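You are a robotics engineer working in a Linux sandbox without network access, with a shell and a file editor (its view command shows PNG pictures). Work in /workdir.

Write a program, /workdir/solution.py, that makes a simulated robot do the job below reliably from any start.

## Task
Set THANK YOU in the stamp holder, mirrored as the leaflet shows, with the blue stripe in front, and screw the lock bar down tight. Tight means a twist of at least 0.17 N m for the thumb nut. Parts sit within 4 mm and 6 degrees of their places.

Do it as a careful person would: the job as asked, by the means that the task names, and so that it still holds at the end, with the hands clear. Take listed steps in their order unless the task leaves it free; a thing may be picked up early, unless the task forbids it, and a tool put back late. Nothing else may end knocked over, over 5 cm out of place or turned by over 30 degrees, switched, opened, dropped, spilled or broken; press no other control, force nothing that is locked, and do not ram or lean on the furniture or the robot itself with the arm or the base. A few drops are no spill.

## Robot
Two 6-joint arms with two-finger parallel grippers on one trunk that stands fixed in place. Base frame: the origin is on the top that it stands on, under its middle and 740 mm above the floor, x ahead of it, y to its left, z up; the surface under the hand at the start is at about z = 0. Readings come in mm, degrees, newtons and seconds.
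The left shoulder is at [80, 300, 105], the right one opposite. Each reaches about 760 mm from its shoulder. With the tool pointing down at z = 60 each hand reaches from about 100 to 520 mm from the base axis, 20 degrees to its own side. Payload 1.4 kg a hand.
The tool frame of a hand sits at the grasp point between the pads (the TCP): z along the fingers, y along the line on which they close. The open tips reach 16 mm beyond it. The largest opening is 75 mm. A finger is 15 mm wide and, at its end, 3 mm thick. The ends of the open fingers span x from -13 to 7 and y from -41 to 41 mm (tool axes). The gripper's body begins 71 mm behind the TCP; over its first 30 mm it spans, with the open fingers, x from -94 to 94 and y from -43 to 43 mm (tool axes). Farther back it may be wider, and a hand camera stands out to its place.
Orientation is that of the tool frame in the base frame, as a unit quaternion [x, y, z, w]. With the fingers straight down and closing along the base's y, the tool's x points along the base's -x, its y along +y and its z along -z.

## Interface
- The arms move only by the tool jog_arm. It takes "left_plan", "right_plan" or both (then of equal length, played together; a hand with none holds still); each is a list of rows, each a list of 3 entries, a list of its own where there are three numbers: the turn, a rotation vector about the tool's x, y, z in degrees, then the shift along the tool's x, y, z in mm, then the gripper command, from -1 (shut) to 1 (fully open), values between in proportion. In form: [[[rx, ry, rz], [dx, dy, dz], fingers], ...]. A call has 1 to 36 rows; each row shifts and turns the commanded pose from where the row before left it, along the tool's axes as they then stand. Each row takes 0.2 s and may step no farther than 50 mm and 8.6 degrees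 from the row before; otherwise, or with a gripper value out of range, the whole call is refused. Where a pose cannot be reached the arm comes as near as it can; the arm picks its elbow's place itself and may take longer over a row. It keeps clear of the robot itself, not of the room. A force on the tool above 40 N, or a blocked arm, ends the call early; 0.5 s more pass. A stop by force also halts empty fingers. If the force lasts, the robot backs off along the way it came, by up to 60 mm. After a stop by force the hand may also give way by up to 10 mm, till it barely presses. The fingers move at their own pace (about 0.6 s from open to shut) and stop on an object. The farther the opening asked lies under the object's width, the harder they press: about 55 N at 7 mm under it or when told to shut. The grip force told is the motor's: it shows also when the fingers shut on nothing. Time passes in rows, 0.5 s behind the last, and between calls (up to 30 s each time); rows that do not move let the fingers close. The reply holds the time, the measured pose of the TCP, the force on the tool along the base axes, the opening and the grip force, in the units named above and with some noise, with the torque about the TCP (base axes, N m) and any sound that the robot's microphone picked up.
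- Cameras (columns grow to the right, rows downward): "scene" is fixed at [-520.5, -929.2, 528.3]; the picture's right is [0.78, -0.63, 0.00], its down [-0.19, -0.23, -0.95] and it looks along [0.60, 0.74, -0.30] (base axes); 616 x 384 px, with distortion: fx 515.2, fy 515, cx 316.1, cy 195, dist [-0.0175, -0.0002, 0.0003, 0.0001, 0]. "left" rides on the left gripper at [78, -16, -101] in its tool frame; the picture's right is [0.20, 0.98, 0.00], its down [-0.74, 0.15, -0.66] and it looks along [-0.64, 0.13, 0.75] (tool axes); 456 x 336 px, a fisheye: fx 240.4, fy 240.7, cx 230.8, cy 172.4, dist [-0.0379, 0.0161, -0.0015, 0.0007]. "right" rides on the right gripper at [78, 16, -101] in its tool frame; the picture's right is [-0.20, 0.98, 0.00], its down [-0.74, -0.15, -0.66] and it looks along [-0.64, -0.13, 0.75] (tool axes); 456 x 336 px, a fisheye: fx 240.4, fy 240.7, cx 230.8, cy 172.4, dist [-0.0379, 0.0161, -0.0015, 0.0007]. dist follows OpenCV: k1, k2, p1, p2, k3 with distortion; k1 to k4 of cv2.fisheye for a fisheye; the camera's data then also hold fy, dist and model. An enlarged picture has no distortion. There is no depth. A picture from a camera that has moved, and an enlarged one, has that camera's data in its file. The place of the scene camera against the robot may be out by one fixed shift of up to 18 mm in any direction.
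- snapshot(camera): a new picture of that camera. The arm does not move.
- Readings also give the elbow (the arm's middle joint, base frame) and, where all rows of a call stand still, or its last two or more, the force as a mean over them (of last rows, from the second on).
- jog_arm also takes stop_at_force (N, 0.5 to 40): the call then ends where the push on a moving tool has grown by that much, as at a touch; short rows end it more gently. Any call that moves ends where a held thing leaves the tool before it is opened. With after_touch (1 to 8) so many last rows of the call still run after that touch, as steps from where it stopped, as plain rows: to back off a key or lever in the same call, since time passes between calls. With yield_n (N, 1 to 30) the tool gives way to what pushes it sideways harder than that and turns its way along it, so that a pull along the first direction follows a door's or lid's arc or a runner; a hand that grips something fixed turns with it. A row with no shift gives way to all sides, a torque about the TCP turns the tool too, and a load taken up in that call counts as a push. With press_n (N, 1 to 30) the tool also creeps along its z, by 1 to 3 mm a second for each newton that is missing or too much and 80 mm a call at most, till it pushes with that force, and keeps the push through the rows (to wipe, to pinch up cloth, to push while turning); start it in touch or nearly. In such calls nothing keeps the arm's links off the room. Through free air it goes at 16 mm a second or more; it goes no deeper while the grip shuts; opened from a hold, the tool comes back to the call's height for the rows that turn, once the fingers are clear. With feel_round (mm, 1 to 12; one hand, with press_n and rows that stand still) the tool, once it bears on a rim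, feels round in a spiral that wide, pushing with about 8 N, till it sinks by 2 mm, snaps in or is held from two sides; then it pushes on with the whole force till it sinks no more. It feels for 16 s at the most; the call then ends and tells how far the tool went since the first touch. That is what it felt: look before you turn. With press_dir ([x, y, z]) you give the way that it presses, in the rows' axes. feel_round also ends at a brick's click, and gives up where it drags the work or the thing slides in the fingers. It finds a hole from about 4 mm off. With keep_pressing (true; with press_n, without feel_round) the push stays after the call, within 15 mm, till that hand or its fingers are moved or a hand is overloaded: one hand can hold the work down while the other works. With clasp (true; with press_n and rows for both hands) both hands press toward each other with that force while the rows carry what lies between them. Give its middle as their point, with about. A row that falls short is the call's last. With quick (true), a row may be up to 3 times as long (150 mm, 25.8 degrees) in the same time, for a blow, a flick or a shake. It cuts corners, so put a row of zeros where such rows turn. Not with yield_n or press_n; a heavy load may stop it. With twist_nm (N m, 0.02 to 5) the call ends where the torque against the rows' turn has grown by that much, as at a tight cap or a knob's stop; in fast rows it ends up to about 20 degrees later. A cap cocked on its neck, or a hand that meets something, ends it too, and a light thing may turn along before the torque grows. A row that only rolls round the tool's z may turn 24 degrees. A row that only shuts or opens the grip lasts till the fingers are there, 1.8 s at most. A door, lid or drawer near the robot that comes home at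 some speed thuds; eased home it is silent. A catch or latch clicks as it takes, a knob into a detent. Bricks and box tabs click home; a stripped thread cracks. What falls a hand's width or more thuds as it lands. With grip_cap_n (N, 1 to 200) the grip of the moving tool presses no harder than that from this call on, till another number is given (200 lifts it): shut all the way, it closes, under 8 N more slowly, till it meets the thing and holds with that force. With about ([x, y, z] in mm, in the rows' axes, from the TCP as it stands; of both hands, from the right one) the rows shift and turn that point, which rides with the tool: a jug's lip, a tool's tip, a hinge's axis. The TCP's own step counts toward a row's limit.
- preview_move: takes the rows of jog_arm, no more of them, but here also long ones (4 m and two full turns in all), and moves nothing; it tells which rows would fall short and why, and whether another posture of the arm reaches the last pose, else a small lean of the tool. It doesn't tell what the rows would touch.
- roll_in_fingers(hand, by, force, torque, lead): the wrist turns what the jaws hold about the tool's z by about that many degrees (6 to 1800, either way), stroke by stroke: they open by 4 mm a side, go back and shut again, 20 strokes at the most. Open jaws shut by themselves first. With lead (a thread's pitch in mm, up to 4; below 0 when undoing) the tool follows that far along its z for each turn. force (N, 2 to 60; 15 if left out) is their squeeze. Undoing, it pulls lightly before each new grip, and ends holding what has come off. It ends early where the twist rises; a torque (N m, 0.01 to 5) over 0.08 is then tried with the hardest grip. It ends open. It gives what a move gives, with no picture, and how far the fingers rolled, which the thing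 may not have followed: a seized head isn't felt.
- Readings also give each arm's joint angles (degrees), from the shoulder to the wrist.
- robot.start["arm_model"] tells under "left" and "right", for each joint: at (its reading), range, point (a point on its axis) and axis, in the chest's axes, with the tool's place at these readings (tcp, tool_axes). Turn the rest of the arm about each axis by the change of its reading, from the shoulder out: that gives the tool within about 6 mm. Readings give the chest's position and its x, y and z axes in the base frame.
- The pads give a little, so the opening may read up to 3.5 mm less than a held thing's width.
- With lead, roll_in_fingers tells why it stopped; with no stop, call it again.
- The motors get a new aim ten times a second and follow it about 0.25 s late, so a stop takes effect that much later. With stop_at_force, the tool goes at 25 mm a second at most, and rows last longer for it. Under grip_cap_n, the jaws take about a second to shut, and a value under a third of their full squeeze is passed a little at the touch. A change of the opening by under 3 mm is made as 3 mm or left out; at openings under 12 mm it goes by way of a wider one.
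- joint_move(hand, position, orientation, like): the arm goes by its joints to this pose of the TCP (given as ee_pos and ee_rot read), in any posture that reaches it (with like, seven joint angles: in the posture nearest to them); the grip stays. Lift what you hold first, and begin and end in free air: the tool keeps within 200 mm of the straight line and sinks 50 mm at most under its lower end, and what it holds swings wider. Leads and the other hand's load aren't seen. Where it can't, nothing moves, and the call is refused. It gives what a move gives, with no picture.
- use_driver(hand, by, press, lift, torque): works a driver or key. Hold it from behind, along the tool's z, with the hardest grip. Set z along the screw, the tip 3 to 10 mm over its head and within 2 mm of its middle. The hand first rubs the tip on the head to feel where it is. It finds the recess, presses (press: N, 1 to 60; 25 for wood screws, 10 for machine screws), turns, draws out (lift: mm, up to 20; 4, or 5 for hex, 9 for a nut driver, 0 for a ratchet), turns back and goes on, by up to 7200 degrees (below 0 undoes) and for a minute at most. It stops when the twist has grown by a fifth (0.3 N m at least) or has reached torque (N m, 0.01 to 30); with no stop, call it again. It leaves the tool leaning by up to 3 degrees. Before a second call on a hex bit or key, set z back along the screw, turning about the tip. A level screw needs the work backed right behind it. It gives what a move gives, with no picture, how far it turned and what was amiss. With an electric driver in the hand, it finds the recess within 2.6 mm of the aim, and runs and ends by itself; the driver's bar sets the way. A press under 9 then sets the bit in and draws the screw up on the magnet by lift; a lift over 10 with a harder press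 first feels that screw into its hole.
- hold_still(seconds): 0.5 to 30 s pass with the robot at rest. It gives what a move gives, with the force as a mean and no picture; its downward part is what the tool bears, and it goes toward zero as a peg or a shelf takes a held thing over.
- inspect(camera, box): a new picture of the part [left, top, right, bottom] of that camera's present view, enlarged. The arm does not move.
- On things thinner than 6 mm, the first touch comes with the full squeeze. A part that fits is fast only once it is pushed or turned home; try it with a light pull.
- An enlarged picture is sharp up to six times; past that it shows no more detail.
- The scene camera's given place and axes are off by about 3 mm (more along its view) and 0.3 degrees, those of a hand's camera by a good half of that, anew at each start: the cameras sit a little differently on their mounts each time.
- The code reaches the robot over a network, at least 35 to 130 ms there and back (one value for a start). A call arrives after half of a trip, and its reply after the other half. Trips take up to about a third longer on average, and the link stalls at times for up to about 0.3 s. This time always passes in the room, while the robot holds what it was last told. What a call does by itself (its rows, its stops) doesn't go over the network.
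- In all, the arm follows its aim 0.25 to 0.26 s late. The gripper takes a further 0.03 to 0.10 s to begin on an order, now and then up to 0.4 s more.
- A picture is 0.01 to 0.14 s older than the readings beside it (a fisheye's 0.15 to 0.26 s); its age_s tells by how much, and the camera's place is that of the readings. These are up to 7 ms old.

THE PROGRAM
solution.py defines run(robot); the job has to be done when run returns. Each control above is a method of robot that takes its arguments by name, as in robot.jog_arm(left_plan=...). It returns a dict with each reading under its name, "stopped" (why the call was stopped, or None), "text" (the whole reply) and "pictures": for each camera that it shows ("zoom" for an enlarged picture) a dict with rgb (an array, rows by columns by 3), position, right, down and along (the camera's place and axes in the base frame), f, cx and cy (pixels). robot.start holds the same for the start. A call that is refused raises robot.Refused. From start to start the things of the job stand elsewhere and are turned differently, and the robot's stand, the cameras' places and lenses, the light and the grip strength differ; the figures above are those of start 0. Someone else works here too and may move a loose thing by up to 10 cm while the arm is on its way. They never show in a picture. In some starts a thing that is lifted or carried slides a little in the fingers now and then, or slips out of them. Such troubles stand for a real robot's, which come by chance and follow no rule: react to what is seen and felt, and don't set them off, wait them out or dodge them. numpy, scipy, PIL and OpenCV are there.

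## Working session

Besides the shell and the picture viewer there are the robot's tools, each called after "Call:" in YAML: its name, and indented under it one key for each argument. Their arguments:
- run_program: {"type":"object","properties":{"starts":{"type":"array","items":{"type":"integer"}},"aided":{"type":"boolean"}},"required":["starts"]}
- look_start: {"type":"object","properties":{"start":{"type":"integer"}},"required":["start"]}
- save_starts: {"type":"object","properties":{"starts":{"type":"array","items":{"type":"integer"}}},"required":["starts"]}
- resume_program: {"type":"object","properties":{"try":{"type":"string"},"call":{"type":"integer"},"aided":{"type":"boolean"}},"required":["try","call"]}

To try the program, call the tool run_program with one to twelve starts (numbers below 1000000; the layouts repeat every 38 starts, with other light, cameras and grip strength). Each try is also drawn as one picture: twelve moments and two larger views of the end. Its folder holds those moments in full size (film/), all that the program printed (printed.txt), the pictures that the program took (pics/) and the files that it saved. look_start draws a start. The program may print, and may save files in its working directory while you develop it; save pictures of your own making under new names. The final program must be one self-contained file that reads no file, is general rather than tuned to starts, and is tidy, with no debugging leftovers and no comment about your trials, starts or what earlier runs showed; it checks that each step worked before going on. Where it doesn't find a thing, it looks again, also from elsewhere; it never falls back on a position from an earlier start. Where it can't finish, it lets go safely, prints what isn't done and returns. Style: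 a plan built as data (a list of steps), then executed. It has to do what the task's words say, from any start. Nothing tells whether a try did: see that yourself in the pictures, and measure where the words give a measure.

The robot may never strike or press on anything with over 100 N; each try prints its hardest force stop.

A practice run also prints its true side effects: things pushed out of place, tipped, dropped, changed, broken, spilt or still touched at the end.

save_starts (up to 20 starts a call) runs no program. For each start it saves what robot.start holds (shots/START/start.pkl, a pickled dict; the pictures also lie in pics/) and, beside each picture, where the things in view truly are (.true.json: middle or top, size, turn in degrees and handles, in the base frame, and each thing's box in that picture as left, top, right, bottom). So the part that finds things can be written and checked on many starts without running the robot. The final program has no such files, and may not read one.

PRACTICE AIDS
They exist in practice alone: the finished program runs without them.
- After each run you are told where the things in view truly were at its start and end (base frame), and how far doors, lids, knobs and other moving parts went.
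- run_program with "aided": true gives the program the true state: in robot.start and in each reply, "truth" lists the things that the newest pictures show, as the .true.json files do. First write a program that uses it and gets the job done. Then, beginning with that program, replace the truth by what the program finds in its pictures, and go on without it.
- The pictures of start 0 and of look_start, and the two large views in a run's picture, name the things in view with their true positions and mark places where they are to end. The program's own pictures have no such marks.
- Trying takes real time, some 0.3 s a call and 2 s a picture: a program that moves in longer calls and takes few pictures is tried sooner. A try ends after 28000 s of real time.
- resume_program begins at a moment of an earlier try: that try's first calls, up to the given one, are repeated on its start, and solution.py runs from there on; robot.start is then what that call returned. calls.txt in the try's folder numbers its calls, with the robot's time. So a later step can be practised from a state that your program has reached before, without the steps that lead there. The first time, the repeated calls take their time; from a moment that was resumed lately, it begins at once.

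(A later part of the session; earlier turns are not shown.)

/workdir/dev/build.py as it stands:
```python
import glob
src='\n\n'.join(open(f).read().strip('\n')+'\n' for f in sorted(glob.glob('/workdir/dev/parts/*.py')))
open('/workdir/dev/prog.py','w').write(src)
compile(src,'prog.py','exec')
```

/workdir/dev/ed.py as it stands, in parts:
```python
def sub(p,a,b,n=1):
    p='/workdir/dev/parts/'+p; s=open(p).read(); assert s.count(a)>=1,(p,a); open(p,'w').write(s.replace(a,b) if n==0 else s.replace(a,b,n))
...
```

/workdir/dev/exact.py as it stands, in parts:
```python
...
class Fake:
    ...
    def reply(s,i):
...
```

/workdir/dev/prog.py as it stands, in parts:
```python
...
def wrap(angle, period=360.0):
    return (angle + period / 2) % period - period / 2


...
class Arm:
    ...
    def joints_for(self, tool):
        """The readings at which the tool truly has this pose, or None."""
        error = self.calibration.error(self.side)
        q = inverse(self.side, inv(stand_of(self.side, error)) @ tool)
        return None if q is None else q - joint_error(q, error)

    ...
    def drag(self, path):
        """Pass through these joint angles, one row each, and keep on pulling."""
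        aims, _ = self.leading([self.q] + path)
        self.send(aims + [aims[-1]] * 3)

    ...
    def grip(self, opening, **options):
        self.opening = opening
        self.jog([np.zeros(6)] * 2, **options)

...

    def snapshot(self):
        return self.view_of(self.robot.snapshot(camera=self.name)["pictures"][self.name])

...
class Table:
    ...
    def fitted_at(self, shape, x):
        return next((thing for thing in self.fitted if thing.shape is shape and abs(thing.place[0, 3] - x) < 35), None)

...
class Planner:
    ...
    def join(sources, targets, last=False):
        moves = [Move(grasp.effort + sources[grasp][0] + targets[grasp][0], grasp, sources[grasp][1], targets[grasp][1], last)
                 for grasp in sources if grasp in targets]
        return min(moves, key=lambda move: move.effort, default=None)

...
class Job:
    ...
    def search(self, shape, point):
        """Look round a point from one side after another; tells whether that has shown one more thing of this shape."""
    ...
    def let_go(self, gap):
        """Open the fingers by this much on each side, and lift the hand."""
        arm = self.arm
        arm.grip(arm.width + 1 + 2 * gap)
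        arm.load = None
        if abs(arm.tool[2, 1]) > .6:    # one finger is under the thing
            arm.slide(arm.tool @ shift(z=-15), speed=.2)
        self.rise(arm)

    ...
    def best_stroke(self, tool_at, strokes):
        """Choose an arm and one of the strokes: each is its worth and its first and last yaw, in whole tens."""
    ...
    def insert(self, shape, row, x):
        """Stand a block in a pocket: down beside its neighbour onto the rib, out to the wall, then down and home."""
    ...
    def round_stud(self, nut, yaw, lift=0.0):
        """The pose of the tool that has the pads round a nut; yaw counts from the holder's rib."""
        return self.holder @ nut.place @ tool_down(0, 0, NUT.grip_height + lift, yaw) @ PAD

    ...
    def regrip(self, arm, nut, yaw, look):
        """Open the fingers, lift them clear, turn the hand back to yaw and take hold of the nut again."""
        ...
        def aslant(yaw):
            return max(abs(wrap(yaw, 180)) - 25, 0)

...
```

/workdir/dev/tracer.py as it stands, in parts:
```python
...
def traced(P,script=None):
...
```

View /tmp/a.png

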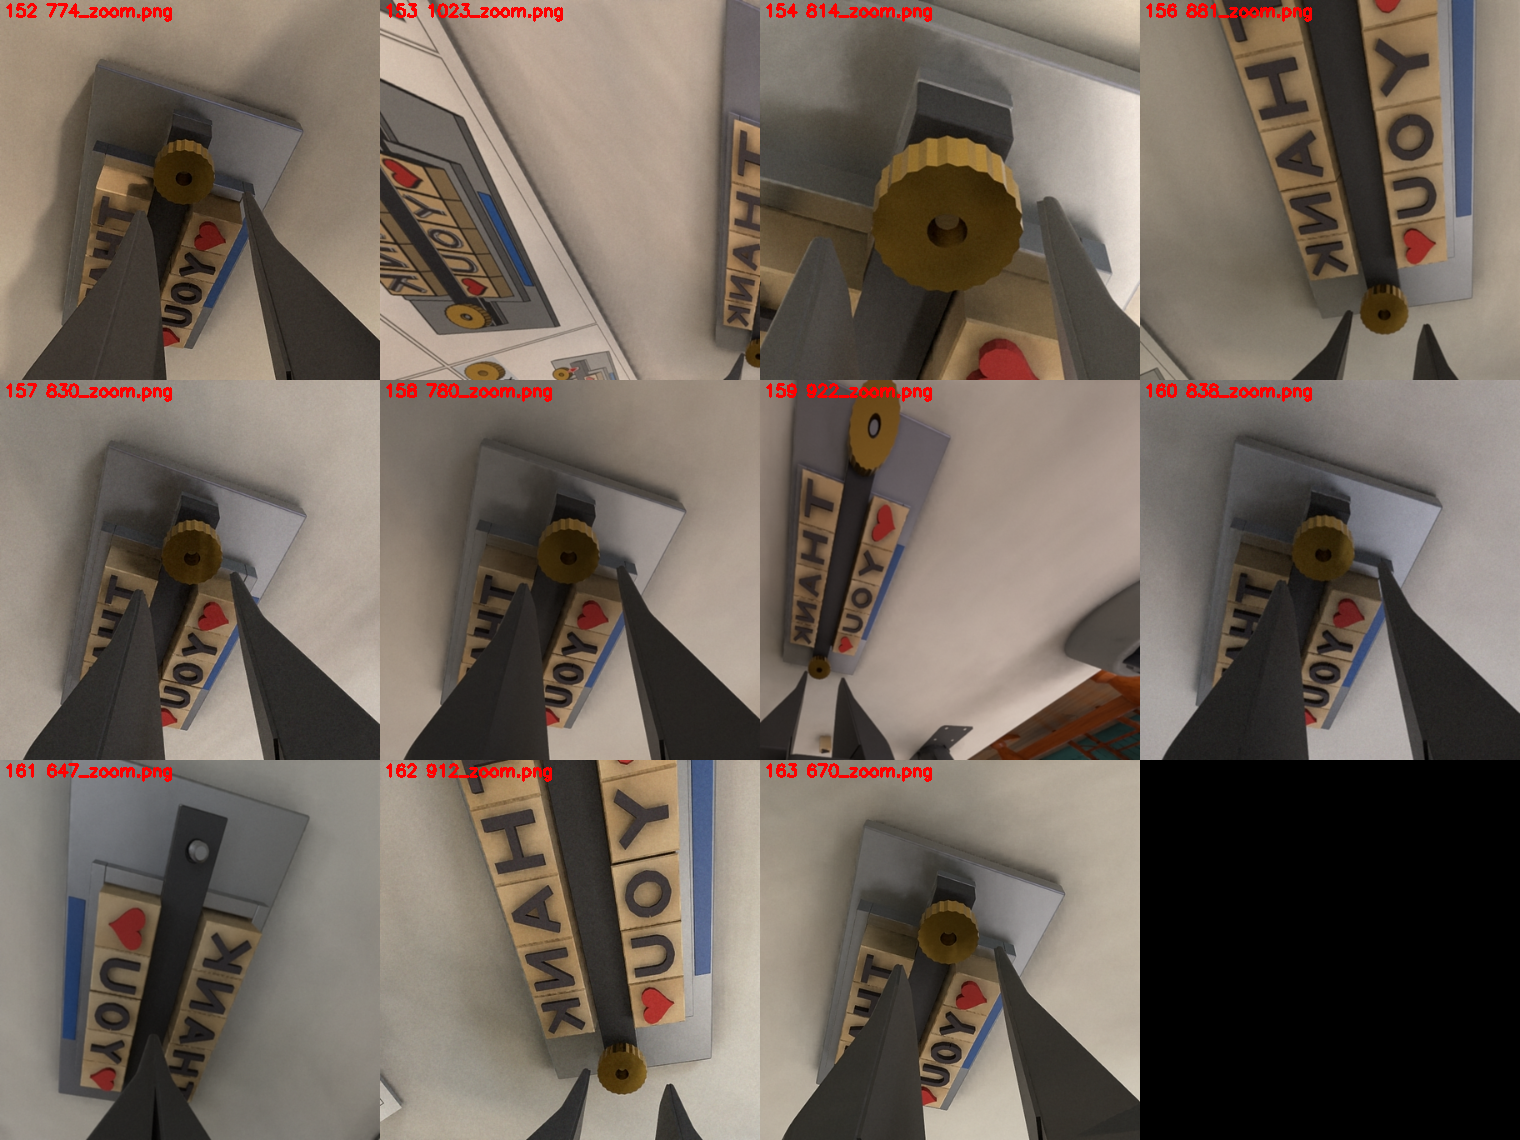

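```bash
cd /workdir; grep -n hold_still runs/051_start160/calls.txt; n=$(grep hold_still runs/051_start160/calls.txt | tail -1 | cut -d' ' -f1); sed -n "$((n-22)),$((n+8))p" runs/051_start160/calls.txt | tr '\n' ';'; cat > dev/sheet.py <<'E'
import sys,glob,cv2,numpy as np
run,a,b=sys.argv[1],int(sys.argv[2]),int(sys.argv[3]); num=lambda f:int(f.split('/')[-1].split('_')[0])
fs=[f for f in sorted(glob.glob('/workdir/runs/%s/pics/*.png'%run),key=num) if a<=num(f)<=b]
ims=[]
for f in fs[:16]:
    im=cv2.resize(cv2.imread(f),(380,330)); cv2.putText(im,f.split('/')[-1],(4,16),0,.55,(0,0,255),2); ims.append(im)
while len(ims)%4: ims.append(ims[0]*0)
cv2.imwrite('/tmp/a.png',np.vstack([np.hstack(ims[i:i+4]) for i in range(0,len(ims),4)])); print([num(f) for f in fs])
E
ls runs/051_start160/pics/*.png | sed 's/.*\///; s/_.*//' | sort -n | awk -v n=$n '$1>n-60 && $1<n+40' | tr '\n' ' '
```

```text
484:484 822.1 s hold_still
557:557 936.1 s hold_still
1043:1043 2082.4 s hold_still
1021 2032.1 s jog_arm;1022 2039.1 s jog_arm;1023 2039.2 s inspect;1024 2043.7 s jog_arm;1025 2044.9 s jog_arm;1026 2046.9 s jog_arm;1027 2048.9 s jog_arm;1028 2050.8 s jog_arm;1029 2052.8 s jog_arm;1030 2054.8 s jog_arm;1031 2056.8 s jog_arm;1032 2058.8 s jog_arm;1033 2060.2 s jog_arm;1034 2061.6 s jog_arm;1035 2062.8 s jog_arm;1036 2064.2 s jog_arm;1037 2071.2 s jog_arm;1038 2075.5 s jog_arm;1039 2076.7 s jog_arm;1040 2078.1 s jog_arm;1041 2079.3 s jog_arm;1042 2081.3 s jog_arm;1043 2082.4 s hold_still;1044 2084.4 s jog_arm;1045 2086.3 s jog_arm;1046 2087.2 s joint_move;1047 2087.3 s preview_move;1048 2095.0 s jog_arm;1049 2095.8 s jog_arm;988 989 1007 1024 1042 1060 
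```

```bash
cd /workdir; sed -n "535,575p" runs/051_start160/calls.txt | tr '\n' ';'; python dev/sheet.py 051_start160 540 590
```

```text
535 901.5 s jog_arm;536 901.7 s inspect;537 901.9 s inspect;538 903.6 s jog_arm;539 904.0 s inspect;540 904.2 s preview_move;541 910.6 s jog_arm;542 911.8 s jog_arm;543 914.5 s jog_arm;544 914.6 s inspect;545 916.7 s jog_arm;546 917.5 s joint_move;547 917.7 s preview_move;548 920.5 s jog_arm;549 921.2 s jog_arm;550 921.3 s inspect;551 921.5 s inspect;552 927.2 s jog_arm;553 931.2 s jog_arm;554 934.0 s jog_arm;555 934.1 s inspect;556 935.0 s jog_arm;557 936.1 s hold_still;558 936.9 s joint_move;559 938.8 s jog_arm;560 939.6 s joint_move;561 939.8 s preview_move;562 942.4 s jog_arm;563 943.1 s jog_arm;564 943.2 s inspect;565 943.6 s inspect;566 946.4 s jog_arm;567 952.0 s jog_arm;568 953.2 s jog_arm;569 956.0 s jog_arm;570 957.9 s jog_arm;571 960.0 s jog_arm;572 960.8 s joint_move;573 961.0 s preview_move;574 968.8 s jog_arm;575 969.6 s jog_arm;[542, 544, 549, 555, 556, 559, 560, 567, 568, 569, 570, 571, 572, 582, 583, 587, 588, 590]
```

View /tmp/a.png

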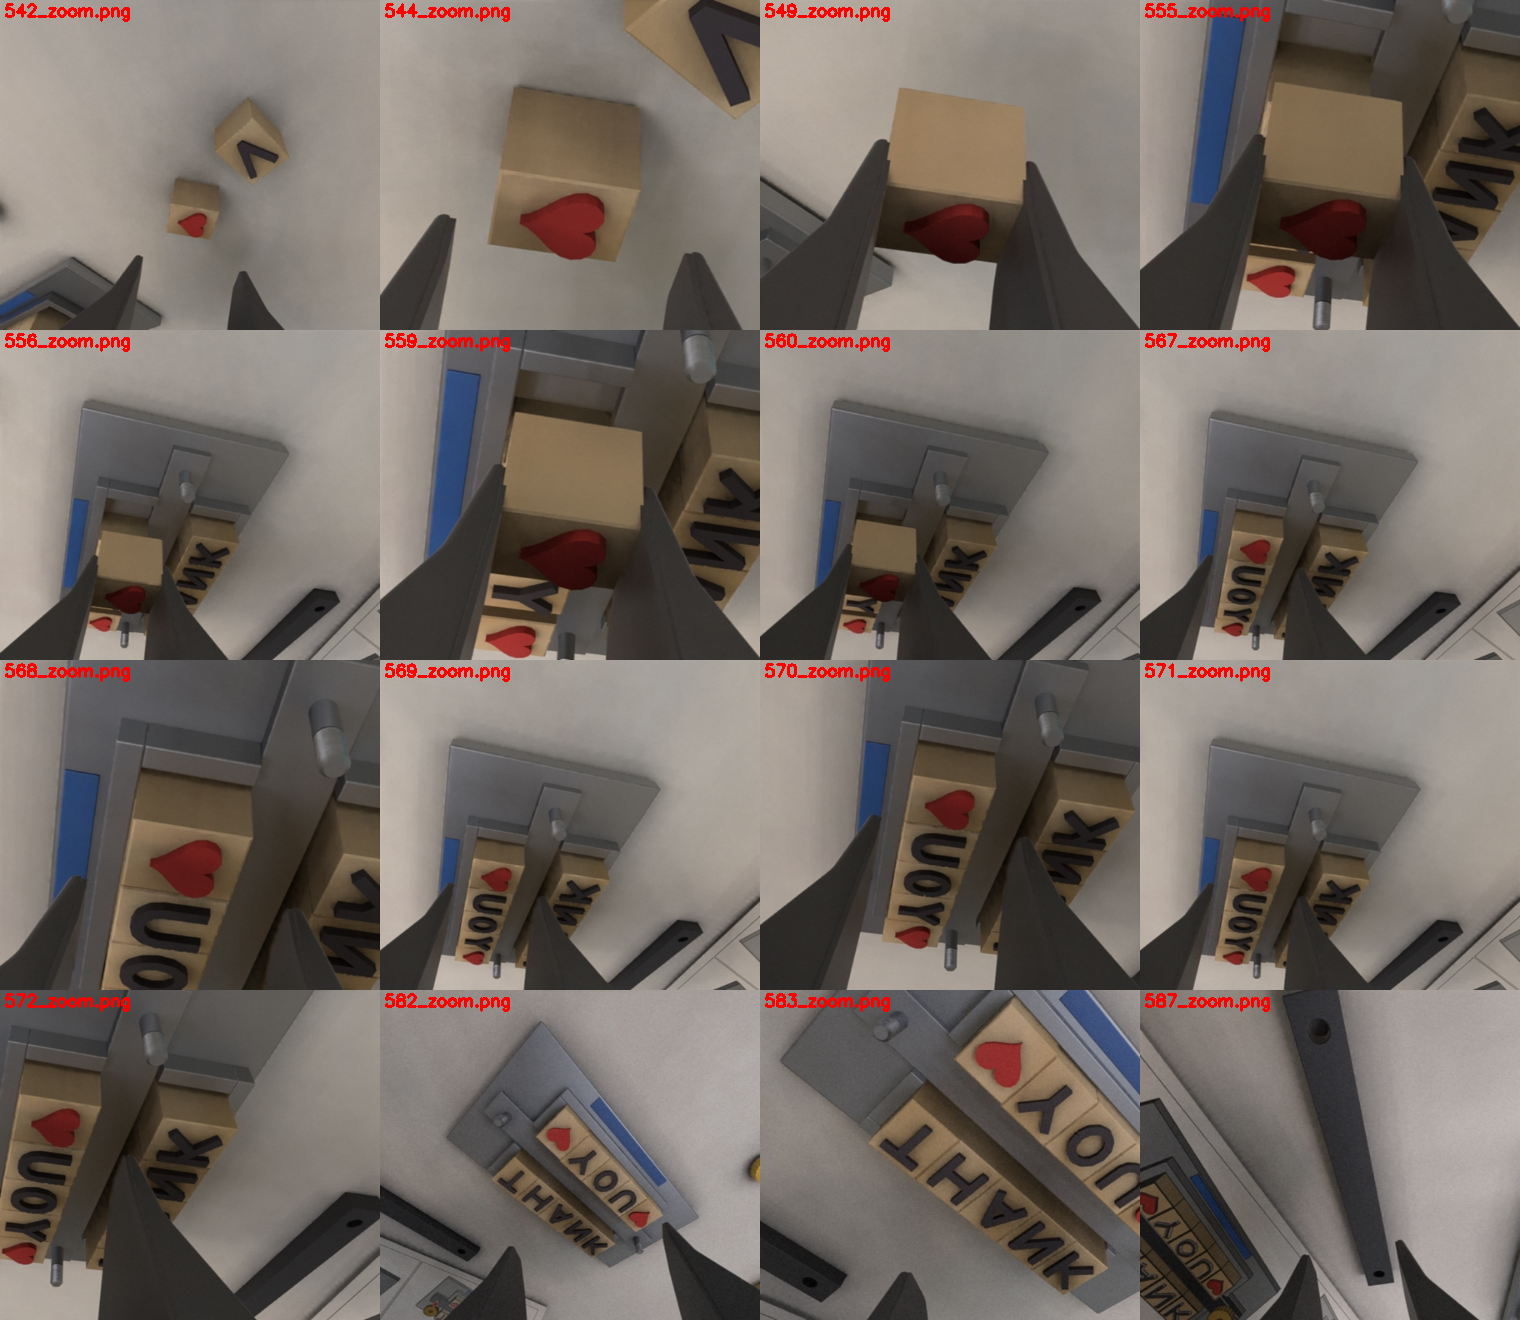

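```bash
cd /workdir; cat > dev/sheet.py <<'E'
"""sheet.py RUN firstcall lastcall: the pictures of these calls -> /tmp/a.png"""
import sys,glob,cv2,numpy as np
run,a,b=sys.argv[1],int(sys.argv[2]),int(sys.argv[3]); num=lambda f:int(f.split('/')[-1].split('_')[0])
fs=[f for f in sorted(glob.glob('/workdir/runs/%s/pics/*.png'%run),key=num) if num(f)]
calls=[int(l.split()[0]) for l in open('/workdir/runs/%s/calls.txt'%run) if l.split()[-1] in('inspect','snapshot')]
print(len(fs),len(calls)); ims=[]
for c,f in zip(calls,fs):
    if a<=c<=b:
        im=cv2.resize(cv2.imread(f),(380,330)); cv2.putText(im,'%d %s'%(c,f.split('/')[-1]),(4,16),0,.55,(0,0,255),2); ims.append(im)
ims=ims[:16]
while len(ims)%4: ims.append(ims[0]*0)
cv2.imwrite('/tmp/a.png',np.vstack([np.hstack(ims[i:i+4]) for i in range(0,len(ims),4)]))
E
python dev/sheet.py 051_start160 536 590
```

```text
263 263
```

View /tmp/a.png

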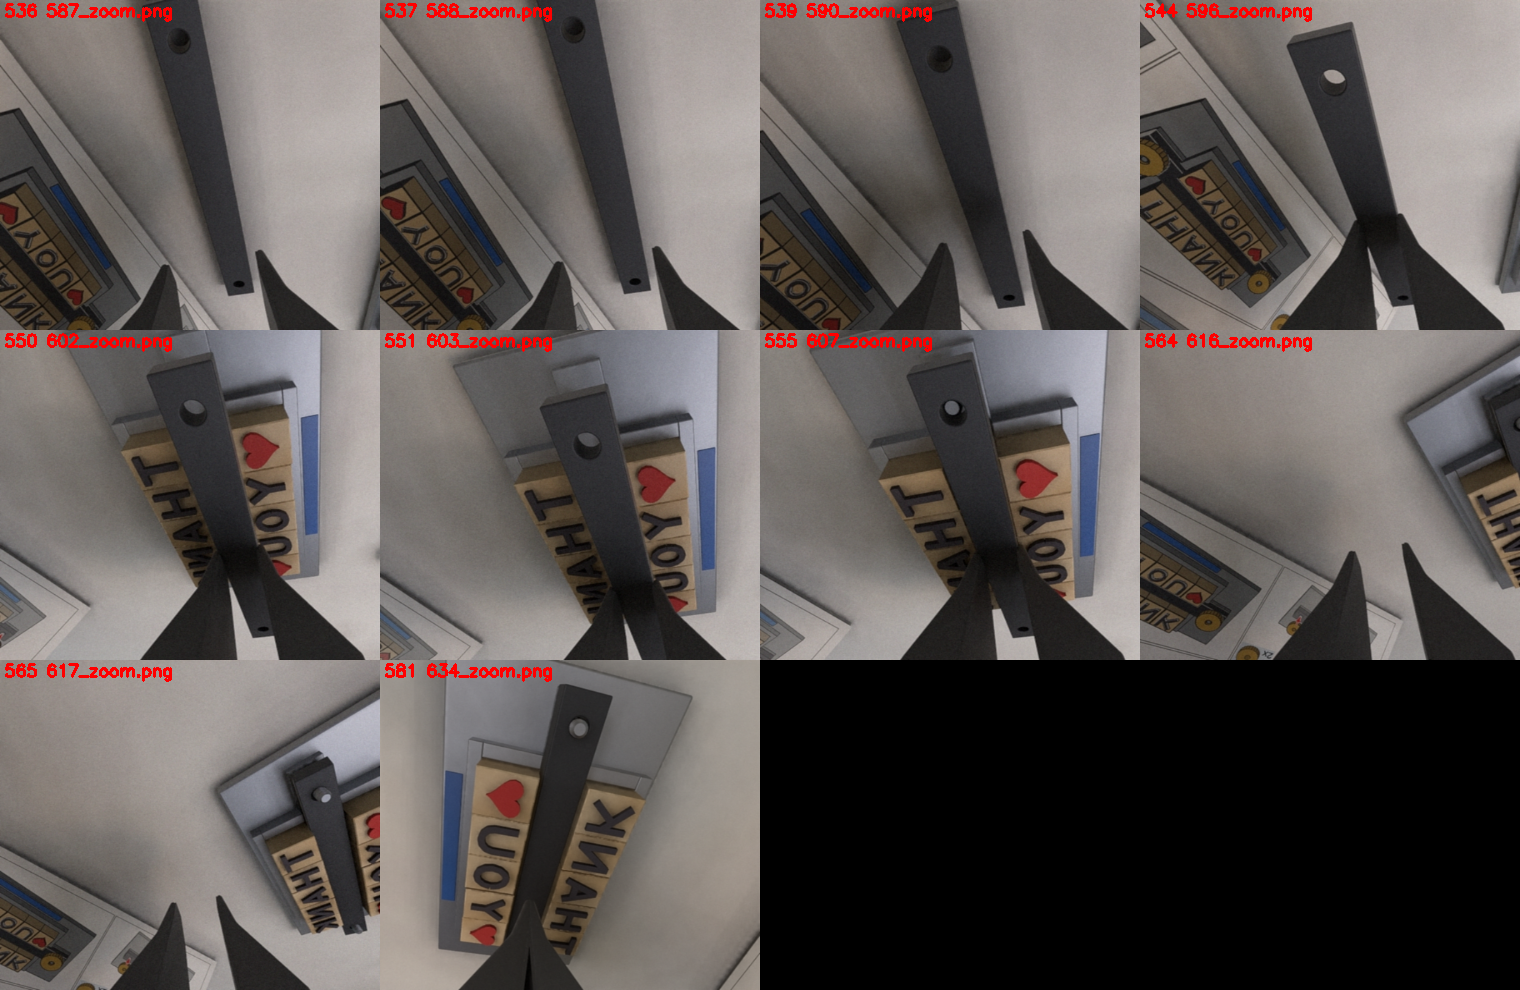

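```bash
cd /workdir; ls dev/*.py | tr '\n' ' '; cat dev/ed.py; grep -n "def is_there" -A8 dev/prog.py; grep -h twist runs/050_start131/out.txt | tail -22 | cut -c1-50 | tr '\n' ';'
```

```text
dev/ba0.py dev/barev.py dev/barlog.py dev/bodyfit.py dev/bodyfit2.py dev/bodyfit3.py dev/bodyfit4.py dev/bodyfit5.py dev/bodyfit6.py dev/build.py dev/cal1.py dev/cal2.py dev/cal3.py dev/cal4.py dev/charts.py dev/chartv.py dev/d0.py dev/d1.py dev/d2.py dev/d3.py dev/d4.py dev/d5.py dev/d6.py dev/d7.py dev/d8.py dev/d9.py dev/e1.py dev/e2.py dev/e3.py dev/e4.py dev/e5.py dev/e6.py dev/ed.py dev/ends.py dev/ex.py dev/exact.py dev/exp.py dev/fallset.py dev/fallsheet.py dev/fallsum.py dev/falltest.py dev/felt.py dev/hard.py dev/hooks.py dev/inslog.py dev/kin.py dev/leads.py dev/leaf.py dev/lg.py dev/logw.py dev/nutset.py dev/nuttest.py dev/nutviews.py dev/offl.py dev/pics.py dev/planall.py dev/plantest.py dev/plot.py dev/prog.py dev/prog033.py dev/realplan.py dev/rep.py dev/replay.py dev/roomtest.py dev/routetest.py dev/samples.py dev/sheet.py dev/slips.py dev/sol_026.py dev/stray2.py dev/straytest.py dev/t1.py dev/t2.py dev/tracer.py dev/unused.py dev/vis.py dev/wrapper.py dev/x_body.py dev/x_drop.py dev/x_fall.py dev/x_fall2.py dev/x_knock.py dev/x_onto.py dev/x_probe.py def sub(p,a,b,n=1):
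    p='/workdir/dev/parts/'+p; s=open(p).read(); assert s.count(a)>=1,(p,a); open(p,'w').write(s.replace(a,b) if n==0 else s.replace(a,b,n))
def between(p,a,b,new):
    p='/workdir/dev/parts/'+p; s=open(p).read(); i=s.index(a); j=s.index(b,i) if b else len(s); open(p,'w').write(s[:i]+new+s[j:])
1686:    def is_there(self):
1687-        return self.arm.width > self.width - 6
1688-
1689-    def look(self):
1690-        """Measure how it sits in the fingers; tells whether it could be made out."""
1691-        arm, shape = self.arm, self.shape
1692-        if not self.is_there():
1693-            raise Trouble("it slipped out")
1694-        view = arm.zoom(bounds(shape, self.place, 10))
 855 1690   twist tz 0.02 z 31.0 to -30; 861 1707   twist tz 0.09 z 30.9 to 146; 862 1709   twist tz 0.05 z 30.9 to 122; 863 1711   twist tz 0.09 z 30.8 to 98; 864 1713   twist tz 0.04 z 30.7 to 74; 865 1715   twist tz 0.04 z 30.7 to 50; 866 1717   twist tz 0.07 z 30.6 to 26; 867 1719   twist tz 0.07 z 30.5 to 2; 868 1721   twist tz 0.02 z 30.5 to -22; 869 1722   twist tz 0.06 z 30.4 to -30; 877 1741   twist tz 0.03 z 30.4 to 146; 878 1743   twist tz 0.02 z 30.3 to 122; 879 1745   twist tz 0.05 z 30.2 to 98; 880 1747   twist tz 0.08 z 30.2 to 74; 881 1749   twist tz 0.05 z 30.1 to 50; 882 1751   twist tz 0.07 z 30.0 to 26; 883 1753   twist tz 0.30 z 30.0 to 2; 884 1754   twist tz 0.38 z 30.0 to -5; 891 1771   twist tz 0.35 z 29.9 to 163; 892 1773   twist tz 0.18 z 29.9 to 156; 893 1774   twist tz 0.36 z 29.9 to 149; 894 1776   twist tz 0.49 z 29.9 to 142;
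```

```bash
cd /workdir; python - <<'E'
import sys; sys.path.insert(0,'dev')
from ed import *
sub('85_job.py','''        arm = self.arm
        arm.grip(arm.width + 1 + 2 * gap)
        arm.load = None
''','''        arm = self.arm
        arm.load = None
        arm.grip(arm.width + 1 + 2 * gap)
''')
E
python dev/build.py; cp dev/prog.py dev/versions/v052.py
cat > dev/x_undo.py <<'E'
"""dev: normal job; in some starts the nuts are then unscrewed slowly to measure the breakaway torque"""
import numpy as np,os,re,functools
import prog as P
def script(R):
    start=int(re.search(r'start(\d+)',os.getcwd())[1])
    P.run(R)
    if start not in (164,167,171,175): return
    job=R.J['j']; aslant=lambda yaw:max(abs(P.wrap(yaw,180))-25,0)
    for x in (P.STUD_X,-P.STUD_X):
        nut=job.table.fitted_at(P.NUT,x)
        arm,a,b=job.best_stroke(functools.partial(job.round_stud,nut),[(-aslant(s),s,s+70) for s in range(0,360,10)])
        job.regrip(arm,nut,a,True); o=[]
        for yaw in range(a+2,a+62,2):
            arm.drag([arm.joints_for(job.round_stud(nut,yaw))]); o.append('%.2f'%arm.reply[arm.name+'_ft_torque'][2])
        print('UNDO',x,' '.join(o)); job.let_go(4)
    print('undone')
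E
cat > solution.py <<'E'
import sys; sys.path.insert(0,'/workdir/dev')
import prog, tracer, x_undo
run=tracer.traced(prog,x_undo.script)
E
```

```text
(no output)
```

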